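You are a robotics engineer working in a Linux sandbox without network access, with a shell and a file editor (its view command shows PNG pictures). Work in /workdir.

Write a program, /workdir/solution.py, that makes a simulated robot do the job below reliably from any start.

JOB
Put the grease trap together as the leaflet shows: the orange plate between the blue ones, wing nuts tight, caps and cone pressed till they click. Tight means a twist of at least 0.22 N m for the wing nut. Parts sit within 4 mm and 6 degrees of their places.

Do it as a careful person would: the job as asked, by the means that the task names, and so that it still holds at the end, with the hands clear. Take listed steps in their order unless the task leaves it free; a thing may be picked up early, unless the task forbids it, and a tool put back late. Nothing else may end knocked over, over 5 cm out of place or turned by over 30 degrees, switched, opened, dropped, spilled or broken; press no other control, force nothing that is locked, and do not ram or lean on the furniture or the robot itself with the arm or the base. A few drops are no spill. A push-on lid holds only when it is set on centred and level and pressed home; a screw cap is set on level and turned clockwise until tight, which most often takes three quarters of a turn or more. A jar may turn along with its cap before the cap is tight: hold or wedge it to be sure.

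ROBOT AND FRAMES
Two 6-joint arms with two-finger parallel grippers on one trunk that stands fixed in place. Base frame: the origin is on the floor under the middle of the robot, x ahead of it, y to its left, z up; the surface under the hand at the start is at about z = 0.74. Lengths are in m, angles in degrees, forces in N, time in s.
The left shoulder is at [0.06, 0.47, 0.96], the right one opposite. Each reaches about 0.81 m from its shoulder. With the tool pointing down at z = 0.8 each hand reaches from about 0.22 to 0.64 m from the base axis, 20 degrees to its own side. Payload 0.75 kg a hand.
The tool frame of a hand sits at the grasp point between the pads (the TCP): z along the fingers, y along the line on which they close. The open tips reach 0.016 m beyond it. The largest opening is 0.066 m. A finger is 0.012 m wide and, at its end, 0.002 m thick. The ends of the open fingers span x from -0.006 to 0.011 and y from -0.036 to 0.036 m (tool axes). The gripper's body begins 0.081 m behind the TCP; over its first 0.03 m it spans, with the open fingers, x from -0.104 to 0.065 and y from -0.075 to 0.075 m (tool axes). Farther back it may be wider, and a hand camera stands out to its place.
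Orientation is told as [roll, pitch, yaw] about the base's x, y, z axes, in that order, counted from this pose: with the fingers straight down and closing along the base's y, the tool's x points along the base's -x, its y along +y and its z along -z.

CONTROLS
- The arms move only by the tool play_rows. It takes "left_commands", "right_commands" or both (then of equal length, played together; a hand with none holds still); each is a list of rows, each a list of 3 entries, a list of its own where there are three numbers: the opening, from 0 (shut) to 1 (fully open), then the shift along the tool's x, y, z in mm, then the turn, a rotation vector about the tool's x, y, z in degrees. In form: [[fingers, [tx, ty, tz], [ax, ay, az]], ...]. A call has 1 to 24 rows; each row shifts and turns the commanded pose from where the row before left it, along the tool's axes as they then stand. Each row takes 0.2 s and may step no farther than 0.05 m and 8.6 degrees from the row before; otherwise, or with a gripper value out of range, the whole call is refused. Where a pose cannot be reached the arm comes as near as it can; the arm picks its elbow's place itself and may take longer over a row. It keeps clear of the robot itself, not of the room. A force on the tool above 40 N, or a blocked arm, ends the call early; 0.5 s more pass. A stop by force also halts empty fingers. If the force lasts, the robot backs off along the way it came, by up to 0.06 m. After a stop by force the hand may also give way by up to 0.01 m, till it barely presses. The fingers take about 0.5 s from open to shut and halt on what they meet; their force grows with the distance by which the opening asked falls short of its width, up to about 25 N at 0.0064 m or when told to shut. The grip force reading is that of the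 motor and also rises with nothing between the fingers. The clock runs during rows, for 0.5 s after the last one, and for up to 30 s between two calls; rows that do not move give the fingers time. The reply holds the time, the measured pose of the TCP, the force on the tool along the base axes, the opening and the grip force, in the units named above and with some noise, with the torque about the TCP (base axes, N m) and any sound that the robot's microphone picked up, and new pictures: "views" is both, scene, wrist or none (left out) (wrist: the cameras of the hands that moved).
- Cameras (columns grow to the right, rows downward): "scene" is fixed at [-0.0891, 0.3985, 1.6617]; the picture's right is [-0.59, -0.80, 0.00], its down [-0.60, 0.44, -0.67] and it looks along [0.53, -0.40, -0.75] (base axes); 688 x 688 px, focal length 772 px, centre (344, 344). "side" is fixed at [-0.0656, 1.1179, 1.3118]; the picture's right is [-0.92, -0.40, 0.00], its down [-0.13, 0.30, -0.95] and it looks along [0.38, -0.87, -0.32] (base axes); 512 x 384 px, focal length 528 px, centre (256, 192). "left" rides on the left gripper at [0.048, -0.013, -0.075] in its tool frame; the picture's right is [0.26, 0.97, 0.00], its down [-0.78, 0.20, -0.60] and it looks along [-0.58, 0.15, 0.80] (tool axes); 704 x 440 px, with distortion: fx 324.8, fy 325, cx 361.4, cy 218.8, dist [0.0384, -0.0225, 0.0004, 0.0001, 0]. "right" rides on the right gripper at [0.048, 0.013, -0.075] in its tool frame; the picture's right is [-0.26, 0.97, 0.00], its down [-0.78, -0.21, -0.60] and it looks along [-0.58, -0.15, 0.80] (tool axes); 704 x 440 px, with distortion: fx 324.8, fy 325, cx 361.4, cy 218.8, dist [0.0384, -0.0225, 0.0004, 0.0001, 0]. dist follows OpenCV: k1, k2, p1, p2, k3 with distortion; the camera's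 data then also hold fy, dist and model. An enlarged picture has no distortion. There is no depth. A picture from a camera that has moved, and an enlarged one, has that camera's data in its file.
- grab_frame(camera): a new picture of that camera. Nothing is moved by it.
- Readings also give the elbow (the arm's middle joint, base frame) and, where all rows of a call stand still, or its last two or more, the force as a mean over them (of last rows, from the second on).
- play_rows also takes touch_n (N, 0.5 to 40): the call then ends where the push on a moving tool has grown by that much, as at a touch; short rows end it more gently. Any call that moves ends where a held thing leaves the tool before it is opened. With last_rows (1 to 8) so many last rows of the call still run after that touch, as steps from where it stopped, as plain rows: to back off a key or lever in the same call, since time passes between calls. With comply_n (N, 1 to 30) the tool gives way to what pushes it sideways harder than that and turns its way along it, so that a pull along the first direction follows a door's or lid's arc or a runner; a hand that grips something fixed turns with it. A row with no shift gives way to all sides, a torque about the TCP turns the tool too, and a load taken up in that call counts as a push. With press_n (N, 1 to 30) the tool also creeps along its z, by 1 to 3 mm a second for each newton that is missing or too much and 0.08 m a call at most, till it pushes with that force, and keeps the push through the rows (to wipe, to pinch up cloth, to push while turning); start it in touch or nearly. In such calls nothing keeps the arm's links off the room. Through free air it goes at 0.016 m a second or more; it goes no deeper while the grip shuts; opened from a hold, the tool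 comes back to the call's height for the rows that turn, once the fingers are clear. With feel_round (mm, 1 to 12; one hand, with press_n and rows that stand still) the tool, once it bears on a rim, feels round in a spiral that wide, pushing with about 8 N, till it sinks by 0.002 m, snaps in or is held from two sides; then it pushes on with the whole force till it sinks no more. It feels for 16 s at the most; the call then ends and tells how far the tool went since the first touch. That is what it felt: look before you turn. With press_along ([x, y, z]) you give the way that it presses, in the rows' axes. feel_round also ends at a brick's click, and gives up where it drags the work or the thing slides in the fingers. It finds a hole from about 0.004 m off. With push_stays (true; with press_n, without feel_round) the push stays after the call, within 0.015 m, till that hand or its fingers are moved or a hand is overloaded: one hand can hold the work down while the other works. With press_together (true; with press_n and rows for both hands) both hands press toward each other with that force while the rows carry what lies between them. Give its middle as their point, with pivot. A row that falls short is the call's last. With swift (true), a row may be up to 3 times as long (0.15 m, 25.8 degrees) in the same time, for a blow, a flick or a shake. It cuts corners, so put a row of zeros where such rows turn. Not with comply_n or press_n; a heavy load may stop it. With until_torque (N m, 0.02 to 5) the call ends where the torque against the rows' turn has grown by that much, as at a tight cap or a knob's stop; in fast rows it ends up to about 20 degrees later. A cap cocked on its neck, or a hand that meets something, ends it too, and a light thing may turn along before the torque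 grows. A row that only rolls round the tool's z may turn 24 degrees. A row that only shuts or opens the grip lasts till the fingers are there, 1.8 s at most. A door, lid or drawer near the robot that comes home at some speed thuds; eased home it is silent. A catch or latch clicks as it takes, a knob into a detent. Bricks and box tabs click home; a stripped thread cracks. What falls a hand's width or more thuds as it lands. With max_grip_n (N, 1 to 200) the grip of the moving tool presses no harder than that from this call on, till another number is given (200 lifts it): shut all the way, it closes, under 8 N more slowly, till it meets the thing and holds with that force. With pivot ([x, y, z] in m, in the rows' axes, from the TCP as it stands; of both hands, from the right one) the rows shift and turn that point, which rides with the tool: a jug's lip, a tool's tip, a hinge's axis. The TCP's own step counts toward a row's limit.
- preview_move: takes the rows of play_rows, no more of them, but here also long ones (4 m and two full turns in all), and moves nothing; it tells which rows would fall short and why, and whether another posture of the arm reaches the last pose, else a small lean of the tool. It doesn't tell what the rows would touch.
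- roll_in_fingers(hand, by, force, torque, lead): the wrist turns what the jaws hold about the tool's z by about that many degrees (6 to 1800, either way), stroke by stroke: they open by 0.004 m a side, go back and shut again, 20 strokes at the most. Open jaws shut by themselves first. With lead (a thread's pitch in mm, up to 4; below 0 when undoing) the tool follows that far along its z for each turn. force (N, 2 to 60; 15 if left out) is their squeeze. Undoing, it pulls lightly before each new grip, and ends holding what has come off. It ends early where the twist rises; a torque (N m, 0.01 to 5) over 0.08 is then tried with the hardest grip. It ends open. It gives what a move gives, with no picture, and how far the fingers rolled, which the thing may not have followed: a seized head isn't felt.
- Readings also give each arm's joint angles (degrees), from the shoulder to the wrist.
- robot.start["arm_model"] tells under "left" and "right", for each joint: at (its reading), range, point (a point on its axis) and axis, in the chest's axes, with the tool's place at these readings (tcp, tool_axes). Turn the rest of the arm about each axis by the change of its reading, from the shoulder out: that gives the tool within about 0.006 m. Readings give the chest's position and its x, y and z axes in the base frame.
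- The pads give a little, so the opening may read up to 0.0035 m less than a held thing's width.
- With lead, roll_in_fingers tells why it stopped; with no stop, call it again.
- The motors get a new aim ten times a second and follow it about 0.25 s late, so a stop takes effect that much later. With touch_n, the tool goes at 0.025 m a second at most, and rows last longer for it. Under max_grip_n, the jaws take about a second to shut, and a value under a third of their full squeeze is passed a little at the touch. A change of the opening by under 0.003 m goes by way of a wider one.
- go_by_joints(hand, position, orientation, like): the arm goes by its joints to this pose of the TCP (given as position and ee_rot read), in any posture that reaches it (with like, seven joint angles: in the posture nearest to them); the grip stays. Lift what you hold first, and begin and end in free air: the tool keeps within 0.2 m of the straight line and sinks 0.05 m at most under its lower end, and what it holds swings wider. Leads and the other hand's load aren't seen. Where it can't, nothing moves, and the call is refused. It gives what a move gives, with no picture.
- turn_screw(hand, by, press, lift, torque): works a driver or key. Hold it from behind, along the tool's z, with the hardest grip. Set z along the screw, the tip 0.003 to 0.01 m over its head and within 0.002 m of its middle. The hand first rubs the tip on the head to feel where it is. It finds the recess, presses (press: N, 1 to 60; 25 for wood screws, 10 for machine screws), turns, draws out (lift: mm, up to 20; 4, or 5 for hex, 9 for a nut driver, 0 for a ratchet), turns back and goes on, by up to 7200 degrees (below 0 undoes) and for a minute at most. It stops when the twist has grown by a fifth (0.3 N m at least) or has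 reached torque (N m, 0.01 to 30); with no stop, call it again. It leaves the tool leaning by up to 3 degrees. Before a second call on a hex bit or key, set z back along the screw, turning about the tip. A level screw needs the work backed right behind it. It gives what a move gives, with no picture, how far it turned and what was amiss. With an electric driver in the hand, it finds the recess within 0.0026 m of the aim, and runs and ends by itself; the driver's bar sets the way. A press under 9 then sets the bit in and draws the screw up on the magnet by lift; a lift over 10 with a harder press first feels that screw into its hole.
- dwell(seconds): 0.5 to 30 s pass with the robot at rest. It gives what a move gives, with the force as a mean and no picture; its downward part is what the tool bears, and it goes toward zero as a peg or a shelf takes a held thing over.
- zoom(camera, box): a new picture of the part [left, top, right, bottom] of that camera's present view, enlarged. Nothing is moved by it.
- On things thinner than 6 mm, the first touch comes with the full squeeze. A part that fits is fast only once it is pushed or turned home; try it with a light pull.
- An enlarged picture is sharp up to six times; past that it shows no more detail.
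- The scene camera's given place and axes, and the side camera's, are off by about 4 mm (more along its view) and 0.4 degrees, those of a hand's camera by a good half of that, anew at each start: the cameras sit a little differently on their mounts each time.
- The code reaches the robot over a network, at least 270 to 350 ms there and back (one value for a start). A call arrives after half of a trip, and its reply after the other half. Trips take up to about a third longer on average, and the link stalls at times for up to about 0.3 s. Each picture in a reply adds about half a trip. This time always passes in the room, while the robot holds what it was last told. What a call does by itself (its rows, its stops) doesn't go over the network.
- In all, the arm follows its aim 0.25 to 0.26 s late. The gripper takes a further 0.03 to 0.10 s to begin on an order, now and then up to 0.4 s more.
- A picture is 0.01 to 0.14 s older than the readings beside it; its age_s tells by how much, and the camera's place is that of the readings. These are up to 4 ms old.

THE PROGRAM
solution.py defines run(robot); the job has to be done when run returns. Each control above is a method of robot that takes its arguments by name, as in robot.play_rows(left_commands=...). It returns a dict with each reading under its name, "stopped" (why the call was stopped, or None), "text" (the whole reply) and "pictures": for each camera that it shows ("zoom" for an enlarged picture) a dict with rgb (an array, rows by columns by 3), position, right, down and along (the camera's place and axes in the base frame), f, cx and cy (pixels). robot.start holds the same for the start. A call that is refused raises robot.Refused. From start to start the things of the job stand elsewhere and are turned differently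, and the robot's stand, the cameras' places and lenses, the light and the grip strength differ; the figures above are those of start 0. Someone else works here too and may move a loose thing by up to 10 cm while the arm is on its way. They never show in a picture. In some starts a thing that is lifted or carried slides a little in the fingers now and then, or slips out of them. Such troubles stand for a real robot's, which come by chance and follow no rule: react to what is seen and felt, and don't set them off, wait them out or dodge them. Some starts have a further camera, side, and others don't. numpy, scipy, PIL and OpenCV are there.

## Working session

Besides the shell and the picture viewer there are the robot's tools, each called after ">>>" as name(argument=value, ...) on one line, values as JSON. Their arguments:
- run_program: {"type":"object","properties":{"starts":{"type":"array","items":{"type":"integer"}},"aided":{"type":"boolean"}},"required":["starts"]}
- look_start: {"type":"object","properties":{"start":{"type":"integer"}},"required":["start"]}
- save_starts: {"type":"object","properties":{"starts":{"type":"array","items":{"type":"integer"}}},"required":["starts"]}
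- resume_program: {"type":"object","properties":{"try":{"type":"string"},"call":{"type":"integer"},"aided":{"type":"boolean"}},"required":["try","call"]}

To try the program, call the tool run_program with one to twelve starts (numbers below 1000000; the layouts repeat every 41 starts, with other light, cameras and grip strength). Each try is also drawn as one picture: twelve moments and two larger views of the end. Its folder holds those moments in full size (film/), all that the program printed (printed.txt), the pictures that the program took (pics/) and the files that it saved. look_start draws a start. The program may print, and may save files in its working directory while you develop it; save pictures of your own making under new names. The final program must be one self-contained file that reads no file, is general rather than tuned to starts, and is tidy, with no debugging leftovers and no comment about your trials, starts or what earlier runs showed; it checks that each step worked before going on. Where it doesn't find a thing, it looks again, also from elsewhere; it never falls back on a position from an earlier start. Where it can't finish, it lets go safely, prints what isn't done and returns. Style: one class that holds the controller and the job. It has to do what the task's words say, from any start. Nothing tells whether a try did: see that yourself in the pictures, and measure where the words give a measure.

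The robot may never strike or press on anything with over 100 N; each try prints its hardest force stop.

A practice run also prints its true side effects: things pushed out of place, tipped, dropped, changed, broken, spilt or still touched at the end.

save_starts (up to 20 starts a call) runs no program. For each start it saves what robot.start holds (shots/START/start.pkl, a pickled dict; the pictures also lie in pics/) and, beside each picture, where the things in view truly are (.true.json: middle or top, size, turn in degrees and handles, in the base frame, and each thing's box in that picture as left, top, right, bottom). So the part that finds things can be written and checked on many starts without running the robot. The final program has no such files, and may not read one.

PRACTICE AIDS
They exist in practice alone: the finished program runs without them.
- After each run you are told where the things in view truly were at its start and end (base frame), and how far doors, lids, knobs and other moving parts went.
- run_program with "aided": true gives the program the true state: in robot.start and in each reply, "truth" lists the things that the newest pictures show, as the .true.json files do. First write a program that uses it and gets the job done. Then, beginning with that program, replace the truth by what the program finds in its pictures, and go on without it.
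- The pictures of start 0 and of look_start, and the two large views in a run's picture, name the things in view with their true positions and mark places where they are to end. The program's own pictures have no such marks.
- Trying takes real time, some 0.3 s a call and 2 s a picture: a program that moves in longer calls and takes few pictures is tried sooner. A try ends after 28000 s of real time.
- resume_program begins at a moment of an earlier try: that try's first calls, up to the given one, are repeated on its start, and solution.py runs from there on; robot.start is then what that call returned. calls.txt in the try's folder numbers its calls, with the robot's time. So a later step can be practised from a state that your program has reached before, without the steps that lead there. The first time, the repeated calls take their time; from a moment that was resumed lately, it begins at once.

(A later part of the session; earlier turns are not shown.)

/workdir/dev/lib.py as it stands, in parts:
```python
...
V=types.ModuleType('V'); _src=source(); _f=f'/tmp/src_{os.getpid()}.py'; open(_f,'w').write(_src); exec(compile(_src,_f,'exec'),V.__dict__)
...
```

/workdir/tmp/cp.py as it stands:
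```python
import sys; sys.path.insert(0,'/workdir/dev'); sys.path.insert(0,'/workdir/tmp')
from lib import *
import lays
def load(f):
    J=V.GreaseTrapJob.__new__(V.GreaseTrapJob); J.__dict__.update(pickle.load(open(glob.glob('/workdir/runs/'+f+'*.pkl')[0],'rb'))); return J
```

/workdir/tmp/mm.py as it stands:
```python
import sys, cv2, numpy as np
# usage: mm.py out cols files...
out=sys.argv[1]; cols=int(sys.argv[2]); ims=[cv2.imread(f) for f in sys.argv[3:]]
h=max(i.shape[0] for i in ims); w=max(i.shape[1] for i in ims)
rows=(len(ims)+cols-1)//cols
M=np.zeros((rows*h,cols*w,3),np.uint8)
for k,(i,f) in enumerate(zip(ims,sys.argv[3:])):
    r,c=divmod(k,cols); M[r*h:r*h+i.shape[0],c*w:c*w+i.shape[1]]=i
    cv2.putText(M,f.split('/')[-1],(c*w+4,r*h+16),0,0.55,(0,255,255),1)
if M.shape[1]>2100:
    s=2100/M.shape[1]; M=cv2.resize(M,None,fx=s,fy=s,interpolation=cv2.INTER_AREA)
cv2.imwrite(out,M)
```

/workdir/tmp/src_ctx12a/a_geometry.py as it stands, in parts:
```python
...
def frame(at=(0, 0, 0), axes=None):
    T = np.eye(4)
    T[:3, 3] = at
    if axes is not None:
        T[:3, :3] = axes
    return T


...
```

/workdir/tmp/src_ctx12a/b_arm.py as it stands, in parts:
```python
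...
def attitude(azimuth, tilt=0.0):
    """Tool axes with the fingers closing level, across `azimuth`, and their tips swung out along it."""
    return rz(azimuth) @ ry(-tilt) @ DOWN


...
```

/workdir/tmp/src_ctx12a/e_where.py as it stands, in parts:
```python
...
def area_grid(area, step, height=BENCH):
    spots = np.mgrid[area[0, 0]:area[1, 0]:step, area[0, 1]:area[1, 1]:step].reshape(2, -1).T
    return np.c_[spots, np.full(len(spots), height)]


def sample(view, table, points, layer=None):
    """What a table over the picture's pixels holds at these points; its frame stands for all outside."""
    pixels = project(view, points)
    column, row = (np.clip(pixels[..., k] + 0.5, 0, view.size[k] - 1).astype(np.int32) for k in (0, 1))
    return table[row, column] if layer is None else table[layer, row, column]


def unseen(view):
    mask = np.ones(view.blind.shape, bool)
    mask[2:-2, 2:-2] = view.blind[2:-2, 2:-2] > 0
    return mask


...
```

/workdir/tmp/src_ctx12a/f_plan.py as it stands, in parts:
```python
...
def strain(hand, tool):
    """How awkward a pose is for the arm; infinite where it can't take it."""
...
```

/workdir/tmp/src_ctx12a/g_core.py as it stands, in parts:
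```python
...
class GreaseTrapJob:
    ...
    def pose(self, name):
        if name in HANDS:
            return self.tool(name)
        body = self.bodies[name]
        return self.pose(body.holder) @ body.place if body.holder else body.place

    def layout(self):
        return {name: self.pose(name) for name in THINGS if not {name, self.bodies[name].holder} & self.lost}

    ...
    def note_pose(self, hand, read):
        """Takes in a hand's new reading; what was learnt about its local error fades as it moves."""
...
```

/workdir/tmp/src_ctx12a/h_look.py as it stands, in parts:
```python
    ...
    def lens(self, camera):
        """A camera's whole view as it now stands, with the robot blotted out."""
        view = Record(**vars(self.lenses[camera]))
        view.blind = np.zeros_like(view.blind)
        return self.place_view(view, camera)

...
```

```bash
cd /workdir; sed -n '1,/FIND bench/p' runs/043_start83/log.txt | grep -E "picture|confirm pipe|pipe  |SETBACK|FIND" | cut -c1-120; sed -n 44,189p src/e_where.py
```

```text
[1 t0 r4] picture v001_left.jpg
[2 t0 r7] picture v002_right.jpg
[2 t0 r7] FIND {'basket', 'baffle out', 'rack', 'weir', 'pipe', 'cap', 'cone', 'vent', 'nut out', 'baffle in', 'tank', '
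[10 t25 r46] picture v003_scene.jpg
[11 t25 r53] picture v004_scene.jpg
[12 t25 r62] picture v005_scene.jpg
[13 t25 r68] picture v006_scene.jpg
[14 t25 r73] picture v007_scene.jpg
[15 t25 r76] picture v008_scene.jpg
[16 t25 r80] picture v009_scene.jpg
[16 t25 r81]   confirm pipe scene [ 0.75 -0.16  0.74] -133
[17 t25 r84] picture v010_scene.jpg
[17 t25 r84]   confirm pipe scene [ 0.87 -0.41  0.74] -145
[17 t25 r84]   confirm pipe scene [ 0.89 -0.16  0.74] -137
[18 t25 r87] picture v011_scene.jpg
[19 t25 r91] picture v012_scene.jpg
[20 t25 r96] picture v013_scene.jpg
[21 t25 r99] picture v014_side.jpg
[21 t25 r99]   confirm pipe side [ 0.81 -0.2   0.74] 124
[22 t25 r102] picture v015_side.jpg
[22 t25 r102]   confirm pipe side [ 0.83 -0.45  0.74] 120
[22 t25 r102]   confirm pipe side [ 0.81 -0.42  0.74] 120
[23 t25 r106] picture v016_side.jpg
[24 t25 r108] picture v017_side.jpg
[25 t25 r110] picture v018_side.jpg
[29 t57 r135] picture v019_right.jpg
[29 t57 r136]   confirm pipe right [ 0.77 -0.17  0.74] 175
[30 t57 r139] picture v020_right.jpg
[30 t57 r139]   confirm pipe right [ 0.8  -0.2   0.74] 171
[31 t57 r142] picture v021_right.jpg
[31 t57 r142]   confirm pipe right [ 0.74 -0.14  0.74] 178
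[32 t57 r145] picture v022_right.jpg
[34 t65 r154] picture v023_right.jpg
[34 t65 r155]   confirm pipe right [ 0.78 -0.32  0.74] -170
[34 t65 r155]   confirm pipe right [ 0.79 -0.33  0.74] -171
[34 t65 r155]   confirm pipe right [ 0.78 -0.3   0.74] -168
[36 t70 r162] picture v024_right.jpg
[36 t70 r163]   confirm pipe right [ 0.86 -0.09  0.74] -156
[36 t70 r163]   confirm pipe right [ 0.84 -0.09  0.74] -154
[36 t70 r163]   confirm pipe right [ 0.75 -0.16  0.74] -158
[42 t91 r190] picture v025_left.jpg
[43 t91 r194] picture v026_left.jpg
[45 t97 r201] picture v027_left.jpg
[47 t102 r207] picture v028_left.jpg
[47 t102 r207]   confirm pipe left [ 0.68 -0.06  0.74] 125
[48 t108 r213] SETBACK these can't be found: pipe
[50 t109 r217] picture v029_left.jpg
[51 t109 r220] picture v030_right.jpg
[51 t109 r220] FIND {'pipe'}
[52 t109 r222] picture v031_scene.jpg
[52 t109 r222]   confirm pipe scene [ 0.75 -0.16  0.74] -133
[52 t109 r222]   confirm pipe scene [ 0.77 -0.17  0.74] -134
[53 t109 r225] picture v032_scene.jpg
[53 t109 r225]   confirm pipe scene [ 0.8  -0.13  0.74] -134
[54 t109 r227] picture v033_scene.jpg
[55 t109 r228] picture v034_side.jpg
[55 t109 r229]   confirm pipe side [ 0.81 -0.2   0.74] 124
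[56 t109 r230] picture v035_side.jpg
[56 t109 r230]   confirm pipe side [ 0.82 -0.45  0.74] 120
[56 t109 r230]   confirm pipe side [ 0.8  -0.42  0.74] 120
[60 t128 r248] picture v036_right.jpg
[60 t128 r248]   confirm pipe right [ 0.8  -0.21  0.74] 170
[61 t128 r250] picture v037_right.jpg
[61 t128 r250]   confirm pipe right [ 0.8  -0.2   0.74] 171
[62 t128 r252] picture v038_right.jpg
[62 t128 r252]   confirm pipe right [ 0.77 -0.17  0.74] 174
[63 t128 r254] picture v039_right.jpg
[65 t135 r261] picture v040_right.jpg
[65 t135 r261]   confirm pipe right [ 0.79 -0.31  0.74] -169
[65 t135 r261]   confirm pipe right [ 0.79 -0.33  0.74] -171
[65 t135 r261]   confirm pipe right [ 0.73 -0.3   0.74] -167
[67 t139 r268] picture v041_right.jpg
[67 t139 r268]   confirm pipe right [ 0.82 -0.38  0.74] 164
[67 t139 r268]   confirm pipe right [ 0.84 -0.09  0.74] -155
[67 t139 r268]   confirm pipe right [ 0.86 -0.09  0.74] -155
[73 t160 r294] picture v042_left.jpg
[73 t160 r294]   confirm pipe left [0.38 0.01 0.74] 131
[74 t160 r296] picture v043_left.jpg
[74 t160 r296]    pipe       ok  m0.71 n294 s5 step [ 0.22 -0.18  0.49] [0.19 0.27 0.41] 
[77 t169 r307] picture v044_scene.jpg
[80 t177 r318] picture v045_left.jpg
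[82 t182 r325] picture v046_left.jpg
[82 t182 r325] FIND bench [[-0.28, -0.697], [0.075, 0.653]]


def area_grid(area, step, height=BENCH):
    spots = np.mgrid[area[0, 0]:area[1, 0]:step, area[0, 1]:area[1, 1]:step].reshape(2, -1).T
    return np.c_[spots, np.full(len(spots), height)]


def sample(view, table, points, layer=None):
    """What a table over the picture's pixels holds at these points; its frame stands for all outside."""
    pixels = project(view, points)
    column, row = (np.clip(pixels[..., k] + 0.5, 0, view.size[k] - 1).astype(np.int32) for k in (0, 1))
    return table[row, column] if layer is None else table[layer, row, column]


def unseen(view):
    mask = np.ones(view.blind.shape, bool)
    mask[2:-2, 2:-2] = view.blind[2:-2, 2:-2] > 0
    return mask


def paint_tables(view, paints):
    """How well each pixel suits each of these paints, judged against the colour of the bench."""
    colour = colours(view.smooth)
    spots = area_grid(np.array([[0.3, -0.55], [0.7, 0.55]]), 0.01)
    bench = sample(view, colour, spots)[~sample(view, unseen(view), spots)]
    bench = bench[np.linalg.norm(bench[:, 1:], axis=1) < 0.25]
    colour = colour - (np.median(bench, 0) if len(bench) > 20 else colours(PAINTS[NOTHING]))
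    tables = np.zeros((len(PAINTS), *view.blind.shape), np.float32)
    for paint in paints:
        light, *tint = colours(PAINTS[paint]) - colours(PAINTS[NOTHING])
        depth = np.linalg.norm(tint)
        share = np.clip(colour[..., 1:] @ tint / (depth ** 2 + 1e-6), 0.55, 1.5)[..., None]
        table = np.exp(-np.sum((colour[..., 1:] - share * tint) ** 2, -1) / (0.09 + 0.15 * depth) ** 2)
        if depth < 0.2 and abs(light) > 0.3:
            table *= np.clip(colour[..., 0] / (0.35 * light) * 0.8 + 0.2, 0, 1)
        tables[paint] = np.where(unseen(view), 0.4, table)
    return tables


def likeness(view, tables, shape, pose, others):
    """How well the picture's colours suit a shape where the other things leave it in sight."""
    points = shape.cloud[::len(shape.cloud) // 150 + 1]
    pixels = project(view, apply(pose, shape.middle + 0.9 * (points - shape.middle)))
    pixels = pixels[((pixels > 0) & (pixels < view.size - 1)).all(1)]
    hit = cast(view, [(shape, pose), *others], pixels)
    column, row = pixels[hit.body == 0].astype(int).T
    return tables[hit.paint[hit.body == 0], row, column].sum() / (len(row) + 10)


def edge_tables(view, tolerance):
    """For eight directions, how much of an edge runs across each within so many pixels of each pixel."""
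    colour = colours(view.smooth).astype(np.float32)
    gx, gy = (cv2.Sobel(colour, cv2.CV_32F, *order, scale=0.25) for order in ((1, 0), (0, 1)))
    straight, slanted = np.sum(gx * gx - gy * gy, -1), np.sum(2 * gx * gy, -1)
    power = np.hypot(straight, slanted)
    steepness, angle = np.sqrt(power), np.arctan2(slanted, straight)
    ridge = steepness > 0.75 * cv2.dilate(steepness, np.ones((3, 3)))
    strength = ridge * power / (power + 0.06 ** 2)
    disc = cv2.getStructuringElement(cv2.MORPH_ELLIPSE, (2 * tolerance + 1,) * 2)
    tables = np.array([cv2.GaussianBlur(cv2.dilate(strength * np.maximum(np.cos(angle - k * np.pi / 4), 0) ** 2, disc),
                                        (0, 0), 0.4 * tolerance) for k in range(8)])
    return np.where(unseen(view), 0.2, tables - 0.35 * np.roll(tables, 4, 0)).astype(np.float32)


def template(shape, pose, eye, edges=70, patches=24):
    """Edge points with their directions and surface points with their paints, as seen from an eye on the x axis."""
    middle = apply(pose, shape.middle)
    along = (middle - eye) / np.linalg.norm(middle - eye)
    view = Record(pose=frame(eye, np.c_[[0, 1, 0], np.cross(along, [0, 1, 0]), along]), centre=np.full(2, 150.0),
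                  f=min(np.linalg.norm(middle - eye) * 230 / np.linalg.norm(shape.high - shape.low), 3000),
                  size=np.full(2, 300), blind=np.zeros((300, 300), np.uint8))
    line = contour(view, shape, pose, count=150)
    pick = np.linspace(0, len(line.at) - 1, edges).astype(int)
    tangent = np.diff(apply(pose, shape.points)[line.ends[pick]], axis=1)[:, 0]
    pixels = np.random.default_rng(0).uniform(30, 270, (400, 2))
    hit = cast(view, [(shape, pose)], pixels)
    rarity = 1 / np.sqrt(np.bincount(hit.paint)[hit.paint])
    chosen = np.argsort(-(hit.body == 0).astype(float) * rarity * np.linspace(1, 0, len(pixels)))[:patches]
    chosen = chosen[hit.body[chosen] == 0]
    rays = np.c_[(pixels[chosen] - view.centre) / view.f, np.ones(len(chosen))]
    return Record(at=line.at[pick], tangent=tangent / np.linalg.norm(tangent, axis=1, keepdims=True),
                  patches=apply(view.pose, rays * hit.depth[chosen, None]), paints=hit.paint[chosen])


def search(view, shape, period, area, rest, count=3):
    """The likeliest poses of a shape that lies on the bench as `rest` says and repeats every `period` degrees."""
    radius = np.linalg.norm(apply(rest, shape.points)[:, :2], axis=1).max()
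    step = float(np.clip(0.09 * radius, 0.003, 0.011))
    spots = area_grid(area, step)
    spots = spots[~sample(view, unseen(view), spots + apply(rest, shape.middle) * [0, 0, 1])]
    if not len(spots):
        return []
    toward = view.pose[:3, 3] - spots
    span = np.hypot(toward[:, 0], toward[:, 1])
    depth = np.median(toward @ -view.pose[:3, 2])
    paints = paint_tables(view, np.unique(shape.paints))
    edges = edge_tables(view, max(int(0.75 * step * view.f / depth), 1))
    facing = (toward[:, 0] + 1j * toward[:, 1]) / span

    def placed(points, which):
        flat = facing[which, None] * (points[:, 0] + 1j * points[:, 1])
        return spots[which, None] + np.stack([flat.real, flat.imag, np.broadcast_to(points[:, 2], flat.shape)], -1)

    def colour_score(pattern, which, every):
        return sample(view, paints, placed(pattern.patches[::every], which), pattern.paints[::every]).mean(1)

    def edge_score(pattern, which, every):
        at = placed(pattern.at[::every], which)
        run = project(view, placed((pattern.at + 0.002 * pattern.tangent)[::every], which)) - project(view, at)
        direction = np.rint(np.arctan2(run[..., 0], -run[..., 1]) * 8 / np.pi).astype(int) % 8
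        return sample(view, edges, at, direction).mean(1)

    found = []
    slope = np.arctan2(toward[:, 2], span)
    bands = (slope - slope.min()) // 0.45
    for band in np.unique(bands):
        within = np.flatnonzero(bands == band)
        eye = np.array([np.median(span[within]), 0, toward[0, 2]])
        for turn in np.linspace(0, period, max(int(math.radians(period) * radius / step / 1.5), 1), endpoint=False):
            pattern = template(shape, frame(axes=rz(turn)) @ rest, eye)
            which = within[colour_score(pattern, within, 5) > 0.3]
            which = which[np.argsort(-edge_score(pattern, which, 6))[:40 + len(which) // 12]]
            score = colour_score(pattern, which, 1) * edge_score(pattern, which, 1)
            found += [(score[k], which[k], turn) for k in np.argsort(-score)[:60] if score[k] > 0.15]
    best = []
    for score, k, turn in sorted(found, reverse=True):
        pose = frame(spots[k], rz(np.degrees(np.angle(facing[k])) + turn)) @ rest
        if len(best) < count and all(distance(pose, other.pose) > 0.6 * radius for other in best):
            best.append(Record(pose=pose, score=score))
    return best


def bench_edge(view, things, area, axis, sense):
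    """How far the bench is seen to go on beyond one side of an area on it, and whether it is seen to end there."""
    blot(view, things, 3)
    colour, hidden = colours(view.smooth), unseen(view)
    line = np.full((80, 3), BENCH)
    line[:, 1 - axis] = np.linspace(*area[:, 1 - axis], len(line))
    half = 0.004 * np.eye(3)[axis]
    for edge in area[int(sense > 0), axis] + sense * np.arange(0, 0.3, 0.003):
        line[:, axis] = edge
        shown = ~(sample(view, hidden, line - half) | sample(view, hidden, line + half))
        change = sample(view, colour, line[shown] + half) - sample(view, colour, line[shown] - half)
        if shown.sum() < 12 or np.linalg.norm(np.median(change, 0)) > 0.08:
            break
    return edge, shown.sum() >= 12
```

```bash
cd /workdir; R=runs/043_start83; python tmp/mm.py tmp/m.png 3 $R/v003_scene.jpg $R/v014_side.jpg $R/v019_right.jpg $R/v025_left.jpg $R/v026_left.jpg $R/v042_left.jpg; sed -n 1,10p src/e_where.py; cat > tmp/t43.py <<'E'
from cp import *
rows=[]
for st in range(41):
    L=lays.layout(st); t=L['tank'][:2,3]
    rows.append([L[n][0,3]-t[0] for n in V.THINGS])
rows=np.array(rows)
for n,a,b in zip(V.THINGS,rows.min(0),rows.max(0)): print(n,round(a,3),round(b,3))
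E
cd tmp; python t43.py
```

```text
# ---------------------------------------------------------------- searching a picture

WORK_AREA = np.array([[0.18, -0.85], [0.9, 0.75]])
FIND_ERROR = spread([0.007, 0.007, 0.00015], [0.05, 0.05, 6])
THINGS = ("tank", "rack", "lid", "basket", "baffle in", "baffle out", "weir", "cone", "cap", "pipe", "vent",
          "nut in", "nut out")
LANDMARKS = ("tank", "lid", "rack")
UPRIGHT = np.eye(4)
FALL_ERROR = spread([0.007, 0.007, 0.006], 8)
PERIODS = {"tank": 360, "rack": 360, "lid": 180, "basket": 180, "baffle": 180, "weir": 180, "nut": 180}
tank 0.0 0.0
rack -0.048 0.146
lid -0.143 -0.025
basket -0.219 -0.079
baffle in -0.053 0.156
baffle out -0.048 0.146
weir -0.069 0.18
cone -0.155 -0.018
cap -0.185 -0.117
pipe -0.243 -0.054
vent -0.237 -0.006
nut in -0.247 -0.12
nut out -0.252 -0.116
```

View /workdir/tmp/m.png

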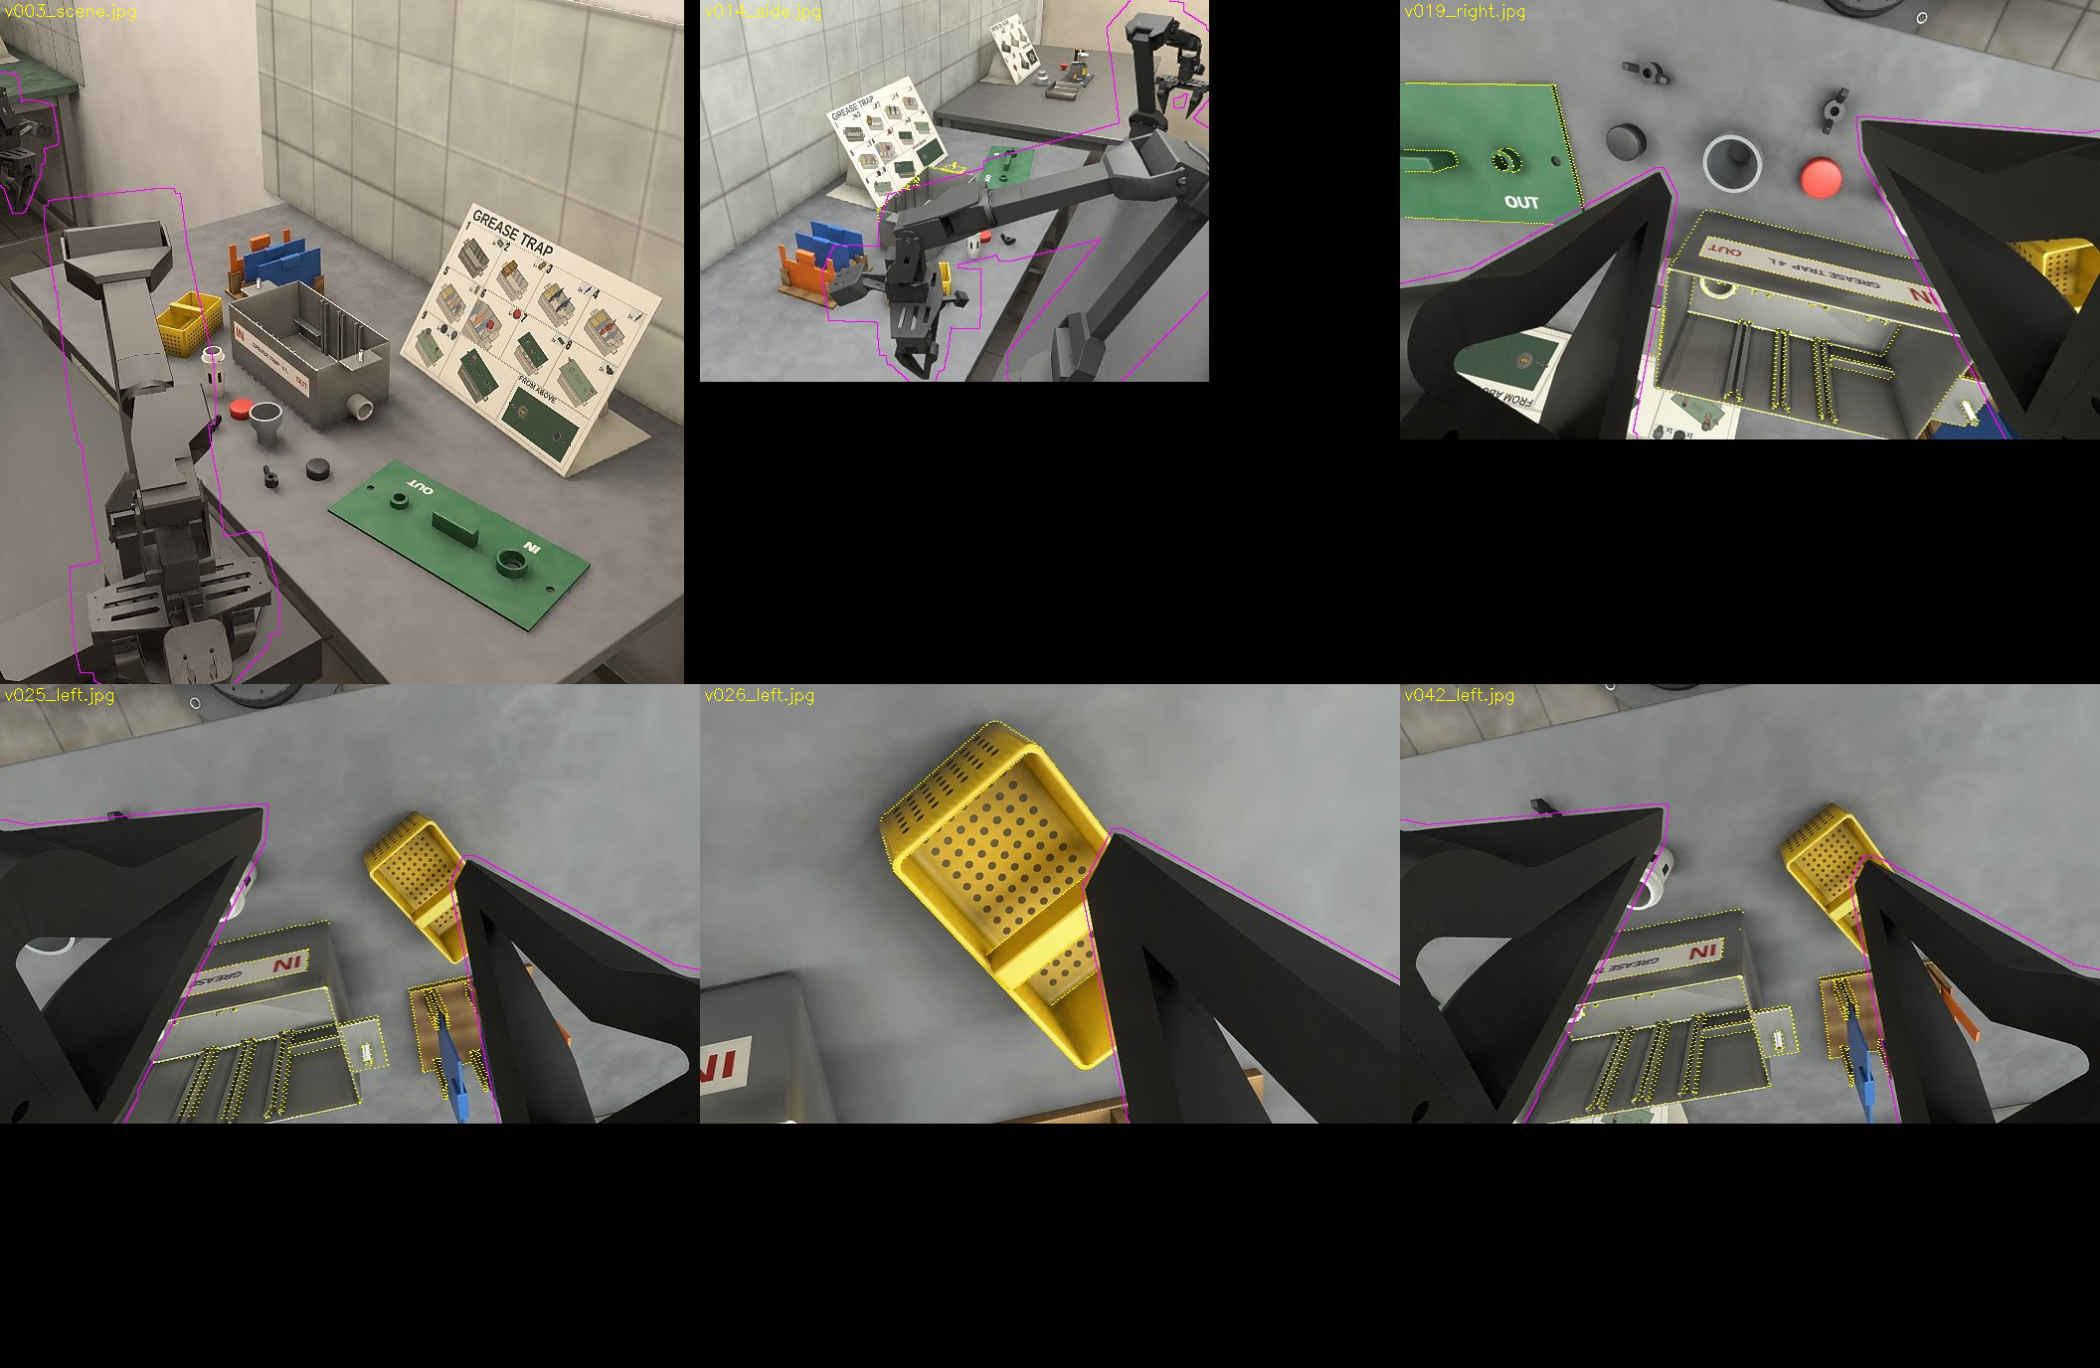

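```bash
cd /workdir/tmp; cat > t44.py <<'E'
from cp import *
J=load('043_start83/cp_83_') if glob.glob('/workdir/runs/043_start83/cp_83_*') else None
J.state[:]=0
spots=V.area_grid(np.array([[.27,-.72],[.62,.55]]),.015)
offs=np.array([[dx,dy,dz] for dx,dy in((.025,0),(-.025,0),(0,.025),(0,-.025),(0,0)) for dz in (0,.06)])
def cover(hand,pose):
    J.note_pose(hand,pose); J.arms[hand].opening=V.WIDEST; J.note_pose(V.OTHER[hand],V.frame([.1,.7*V.SIDE[V.OTHER[hand]],1.0],V.attitude(90*V.SIDE[V.OTHER[hand]])))
    v=J.lens(hand); un=V.unseen(v); P=spots[:,None]+offs
    ok=(~V.sample(v,un,P)).mean(1)>=.8
    return ok&(np.linalg.norm(spots-v.pose[:3,3],axis=1)<.6)
mk=lambda h,x,y,a:V.frame([x,y*V.SIDE[h],.99],V.attitude(a*V.SIDE[h],-10))
cur=sum(cover(h,p).astype(int) for h in V.HANDS for p in V.LOOKOUTS[h])
print('now',(cur>0).mean())
C={}
for x in (.33,.4,.48,.55):
  for y in (.0,.06,.12,.2,.28,.36,.45,.55):
    for a in (-75,-50,-25,0,25):
        if all(V.strain(h,mk(h,x,y,a))<4 for h in V.HANDS): C[x,y,a]=sum(cover(h,mk(h,x,y,a)).astype(int) for h in V.HANDS)
ims=[cur.copy()]
for k in range(4):
    b=max(C,key=lambda c:((cur+C[c])>0).sum()+.2*((cur+C[c])>1).sum()); cur=cur+C[b]; print(b,(cur>0).mean(),(cur>1).mean(),V.strain('left',mk('left',*b))); ims.append(cur.copy())
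nx=len(np.unique(spots[:,0]))
cv2.imwrite('m.png',cv2.resize(np.vstack([np.pad(np.minimum(i,3).reshape(nx,-1)[::-1,::-1]*80,1,constant_values=128) for i in ims]).astype(np.uint8),None,fx=7,fy=7,interpolation=0))
E
ls ../runs/043_start83/cp_*surv*; OMP_NUM_THREADS=1 python t44.py
```

```text
../runs/043_start83/cp_83_t183.6_surveyed.json
../runs/043_start83/cp_83_t183.6_surveyed.pkl
now 0.878921568627451
(0.33, 0.55, -75) 0.9568627450980393 0.7264705882352941 0.2680689270777838
(0.33, 0.45, -25) 0.9818627450980392 0.8377450980392157 0.05719268514340807
(0.33, 0.45, -75) 0.9965686274509804 0.9151960784313725 0.17826520544016555
(0.33, 0.55, 25) 0.9985294117647059 0.9686274509803922 0.04754360261884093
```

View /workdir/tmp/m.png

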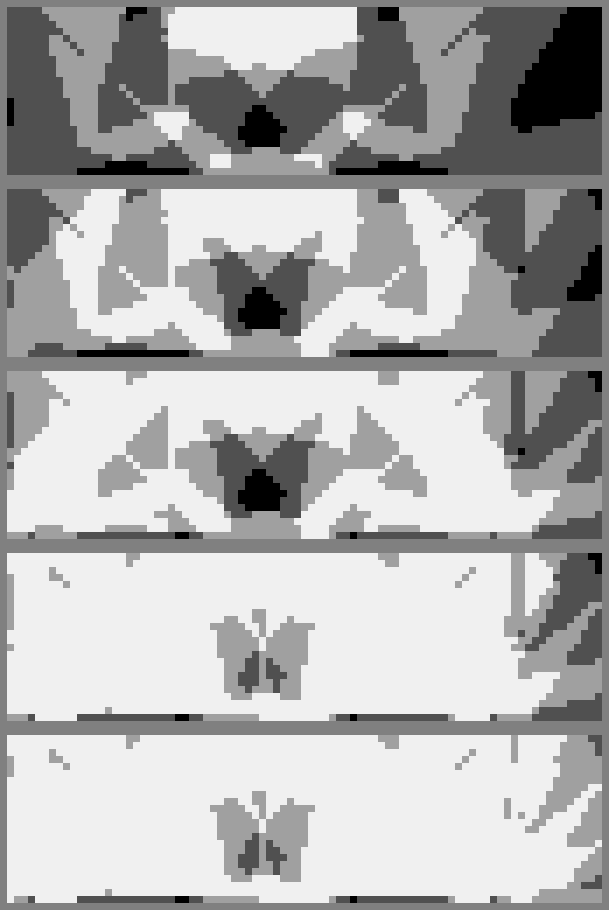

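```bash
cd /workdir; wc -l src/*.py; cat src/k_fit.py
```

```text
    20 src/0_head.py
   107 src/a_geometry.py
   107 src/b_arm.py
    86 src/c_mesh.py
    72 src/d_parts.py
   205 src/e_vision.py
   189 src/e_where.py
   475 src/f_plan.py
   291 src/g_core.py
   132 src/h_look.py
   189 src/i_find.py
   175 src/j_handle.py
   218 src/k_fit.py
   126 src/l_job.py
     2 src/z_run.py
  2394 total
    # ------------------------------------------------------------ fitting parts

    def over_seat(self, plan, height=0.0):
        """The hand's pose that has its part so high over the seat."""
        return lifted(self.pose(SEATS[plan.name].host) @ plan.place @ inv(self.bodies[plan.name].place), height)

    def height_of(self, plan):
        """How high the part is over its seat."""
        return self.offset_of(plan.name)[2, 3]

    def study(self, plan):
        """Measures the held part and its seat from both sides; either may turn out to have moved."""
        name, host = plan.name, SEATS[plan.name].host
        mouth = lifted(self.pose(host) @ plan.place, kind_of(name).gate)
        points = np.vstack([self.corners_of(name), box_round(shape_of(name), mouth, 0.04)])
        names = list(dict.fromkeys(("tank", host, name)))
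        looks = [self.look("scene", *names, marks=(), points=points), self.look(plan.hand, *names, marks=())]
        if not any(fits[own].good for fits in looks for own in names[:-1]):
            if any(fits[own].count > 60 and fits[own].match < 0.3 for fits in looks for own in names[:-1]):
                self.lost.add("tank")
                raise Setback("the tank is not where it was")
        if not any(fits[name].good for fits in looks):
            raise Setback(f"the {name} has slid in the fingers")

    def close_in(self, plan):
        """Comes down to just over the seat's mouth in short steps, so that friction acts as it will further down."""
        hand, gate = plan.hand, kind_of(plan.name).gate
        self.settle(hand, self.over_seat(plan, gate + 0.01), 0.002, self.bodies[plan.name].place[:3, 3])
        self.study(plan)
        for height in (0.008, 0.0055, 0.003):
            self.drive({hand: [self.over_seat(plan, gate + height)]})
        self.settle(hand, self.over_seat(plan, gate + 0.003), 0.0008, self.bodies[plan.name].place[:3, 3])

    def slide_home(self, plan):
        """Lets a loose part down into its seat; tells whether it got there."""
        hand, part = plan.hand, kind_of(plan.name)
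        if self.lower(hand, self.over_seat(plan, part.gate), 0.011) > -0.004:
            return False
        if part.gate > 0.03:
            self.lower(hand, self.over_seat(plan, plan.drop + 0.004), 0, 0.01)
        if not plan.drop:
            self.lower(hand, self.over_seat(plan), 0.009)
        if self.height_of(plan) > part.home + 1.2 * plan.drop:
            self.look(hand, plan.name, "tank", marks=())
        return self.height_of(plan) < part.home + 1.2 * plan.drop

    def press_home(self, plan):
        """Feels a close-fitting part into its seat, harder each time; tells whether it got there."""
        part = kind_of(plan.name)
        for force in part.press:
            self.press(plan.hand, force)
            if plan.name in self.clicked:
                return True
            self.anchor(plan.hand)
            self.look(plan.hand, plan.name, SEATS[plan.name].host, marks=())
            if not part.home < self.height_of(plan) < part.gate - 0.002:
                break
        return self.height_of(plan) <= part.home

    def click_home(self, plan):
        """Lets a push-on part down on its collar and pushes, harder step by step; tells whether it got down."""
        name, hand = plan.name, plan.hand
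        height = self.lower(hand, self.over_seat(plan), 0.002)
        if name not in self.clicked and height > kind_of(name).home and not self.press_home(plan):
            return False
        goal = lifted(self.tool(hand), -0.002)
        for force in PUSHES:
            if name not in self.clicked:
                self.drive({hand: [goal]}, rest=2, free=False, push=[0, 0, -force])
        return True

    def insert(self, plan):
        """Brings the held part over its seat and puts it in."""
        name, hand, part = plan.name, plan.hand, kind_of(plan.name)
        self.travel(hand, self.over_seat(plan, part.entry))
        if not self.look(hand, SEATS[name].host, name)[SEATS[name].host].good:
            self.study(plan)
        put_home = self.click_home if part.clicks else self.press_home if part.press else self.slide_home
        for _ in range(3):
            self.close_in(plan)
            if put_home(plan):
                return
            self.study(plan)
            self.glide(hand, lifted(self.tool(hand), part.gate + 0.008 - self.height_of(plan)), 0.008, free=False)
        raise Setback(f"the {name} doesn't go into its place")

    def offset_of(self, name):
        """A part's pose as seen from its seat."""
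        return inv(self.pose(SEATS[name].host) @ SEATS[name].places[0]) @ self.pose(name)

    def sits(self, name):
        offset = self.offset_of(name)
        return (np.linalg.norm(offset[:2, 3]) < 0.004 and offset[2, 3] < kind_of(name).home + 0.0005
                and lean_of(offset) < 5.5)

    def put_in_seat(self, name):
        """Enters a part as riding in its seat; a nut keeps its height and heading."""
        place, offset = SEATS[name].places[0], self.offset_of(name)
        if name in NUTS:
            place = place @ frame([0, 0, offset[2, 3]], rz(heading(offset)))
        self.add(name, place, SEAT_ERROR, SEATS[name].host)

    def note_seated(self, name):
        if self.bodies[name].holder != SEATS[name].host:
            self.put_in_seat(name)
        (self.threaded if name in NUTS else self.seated).add(name)

    def inspect(self, name, hand):
        """Sees whether a part has stayed in its seat, with a second camera if the first doesn't show that."""
        fits, place = [], self.bodies[name].place
        for camera, points in ((hand, None), ("scene", self.corners_of(name, 0.05))):
            self.add(name, place, SEAT_ERROR, SEATS[name].host)
            fits.append(self.look(camera, name, points=points)[name])
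            if fits[-1].good and self.sits(name):
                return
        if any(found.good or found.count > 60 for found in fits):
            self.mislay(name)
            raise Setback(f"the {name} doesn't sit in its place")

    def leave_seated(self, plan):
        """Lets go of a part in its seat and makes sure that it stays there."""
        name = plan.name
        if name in NUTS:
            self.start_thread(plan)
        self.let_go(plan)
        self.put_in_seat(name)
        self.doubt("tank", JOLT / 2)
        if name not in self.clicked:
            self.inspect(name, plan.hand)
            if kind_of(name).clicks:
                raise Setback(f"the {name} hasn't clicked in")
        self.note_seated(name)

    # ------------------------------------------------------------ wing nuts

    def start_thread(self, plan):
        """Gives the held nut its first turn, with a light push."""
        hand, axis, start = plan.hand, self.pose(plan.name)[:3, 3], self.tool(plan.hand)
        angles = np.radians(np.arange(7.5, max(100 - self.arms[hand].q[5], 30), 7.5))
        self.drive({hand: [lifted(twist(np.r_[0, 0, 0, 0, 0, -angle], axis) @ start, -0.002) for angle in angles]},
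                   free=False)

    def nut_grip(self, name, hand):
        """The hand's pose round a nut's hub, just over the lid and with the wrist wound back."""
        nut, lid = self.pose(name), self.pose("tank") @ SEATS[name].places[0]
        poses = [frame([*nut[:2, 3], lid[2, 3]], rz(heading(nut) + turn)) @ NUT_GRIP for turn in (0, 180)]
        return min(poses, key=lambda tool: abs(joints_for(hand, tool)[5] + 75))

    def twist_of(self, hand):
        """The torque (N m) with which a hand turns clockwise."""
        arm = self.arms[hand]
        return -arm.load[3:] @ arm.read[:3, 2]

    def draw_tight(self, hand):
        """Turns on in small steps, the hub slipping till the wings bear on the fingers; tells whether it got tight."""
        arm = self.arms[hand]
        for _ in range(12):
            stopped = self.play({hand: rolled(arm.aim, 6, 7)}, 3)
            if self.twist_of(hand) > TIGHT:
                return True
            if stopped:
                raise Setback(f"the turn was stopped: {stopped}")
        return False

    def stroke(self, name, hand):
        """Grips a nut, turns it half round and winds the hand back above its wings; tells whether it is tight."""
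        arm, body = self.arms[hand], self.bodies[name]
        arm.grip = NUT_OPENING / WIDEST
        self.settle(hand, self.nut_grip(name, hand), 0.0015)
        before, low = arm.q[5], lifted(arm.aim, -0.0015)
        snug = self.play({hand: [0, low, *rolled(low, 90 - before, 18)]}, 2, until_torque=0.15)
        snug = snug or self.twist_of(hand) > SNUG
        self.anchor(hand)
        if not 0.014 < arm.opening < 0.023:
            raise Setback(f"the fingers missed the hub of the {name}")
        tight = snug and self.draw_tight(hand)
        turned = arm.q[5] - before - 25 * tight
        sunk = min(NUT_PITCH * turned / 360, self.slack_under(name))
        body.place = lifted(body.place @ frame(axes=rz(-turned)), -sunk)
        self.doubt(name, HUB_SLIP if snug else STROKE_ERROR)
        self.doubt("tank", JOLT / 4)
        if tight:
            self.drive({hand: [self.tool(hand) @ frame(axes=rz(-6))]}, free=False)
            self.set_opening(NUT_OPENING, hand)
            self.withdraw(hand, self.top_of(name))
            return True
        rise = [self.aim_for(hand, lifted(self.tool(hand), NUT_HOVER * share)) for share in (0.3, 0.65, 1, 1.05)]
        back = joints_for(hand, self.nut_grip(name, hand))[5] - joints_for(hand, self.tool(hand))[5]
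        hover = self.aim_for(hand, lifted(self.nut_grip(name, hand), NUT_HOVER))
        self.play({hand: [NUT_OPENING, *rise, *rolled(rise[-1], back, 23), hover]}, 2)
        self.anchor(hand)
        if snug:
            self.check(hand, name)
        return False

    def slack_under(self, name):
        """How far a nut has yet to go down to the lid."""
        return max(self.bodies[name].place[2, 3] - SEATS[name].places[0][2, 3], 0)

    def tighten(self, name):
        """Screws a nut down till it takes the torque."""
        hand = hand_at(SEATS[name].end, self.pose("tank"))
        self.clear_for(hand)
        self.arms[hand].grip = 1.0
        self.travel(hand, lifted(self.nut_grip(name, hand), NUT_HOVER))
        self.check(hand, name)
        for count in range(1, 25):
            tight = self.stroke(name, hand)
            if tight or count % 2:
                self.check(hand, name)
            if tight or (count >= 9 and self.slack_under(name) > 0.0065):
                break
        if self.slack_under(name) > 0.0065:
            self.threaded.remove(name)
            raise Setback(f"the {name} hasn't caught its thread")
        if not tight or self.slack_under(name) > 0.003:
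            raise Setback(f"the {name} isn't tight on the lid")
        self.seated.add(name)
```

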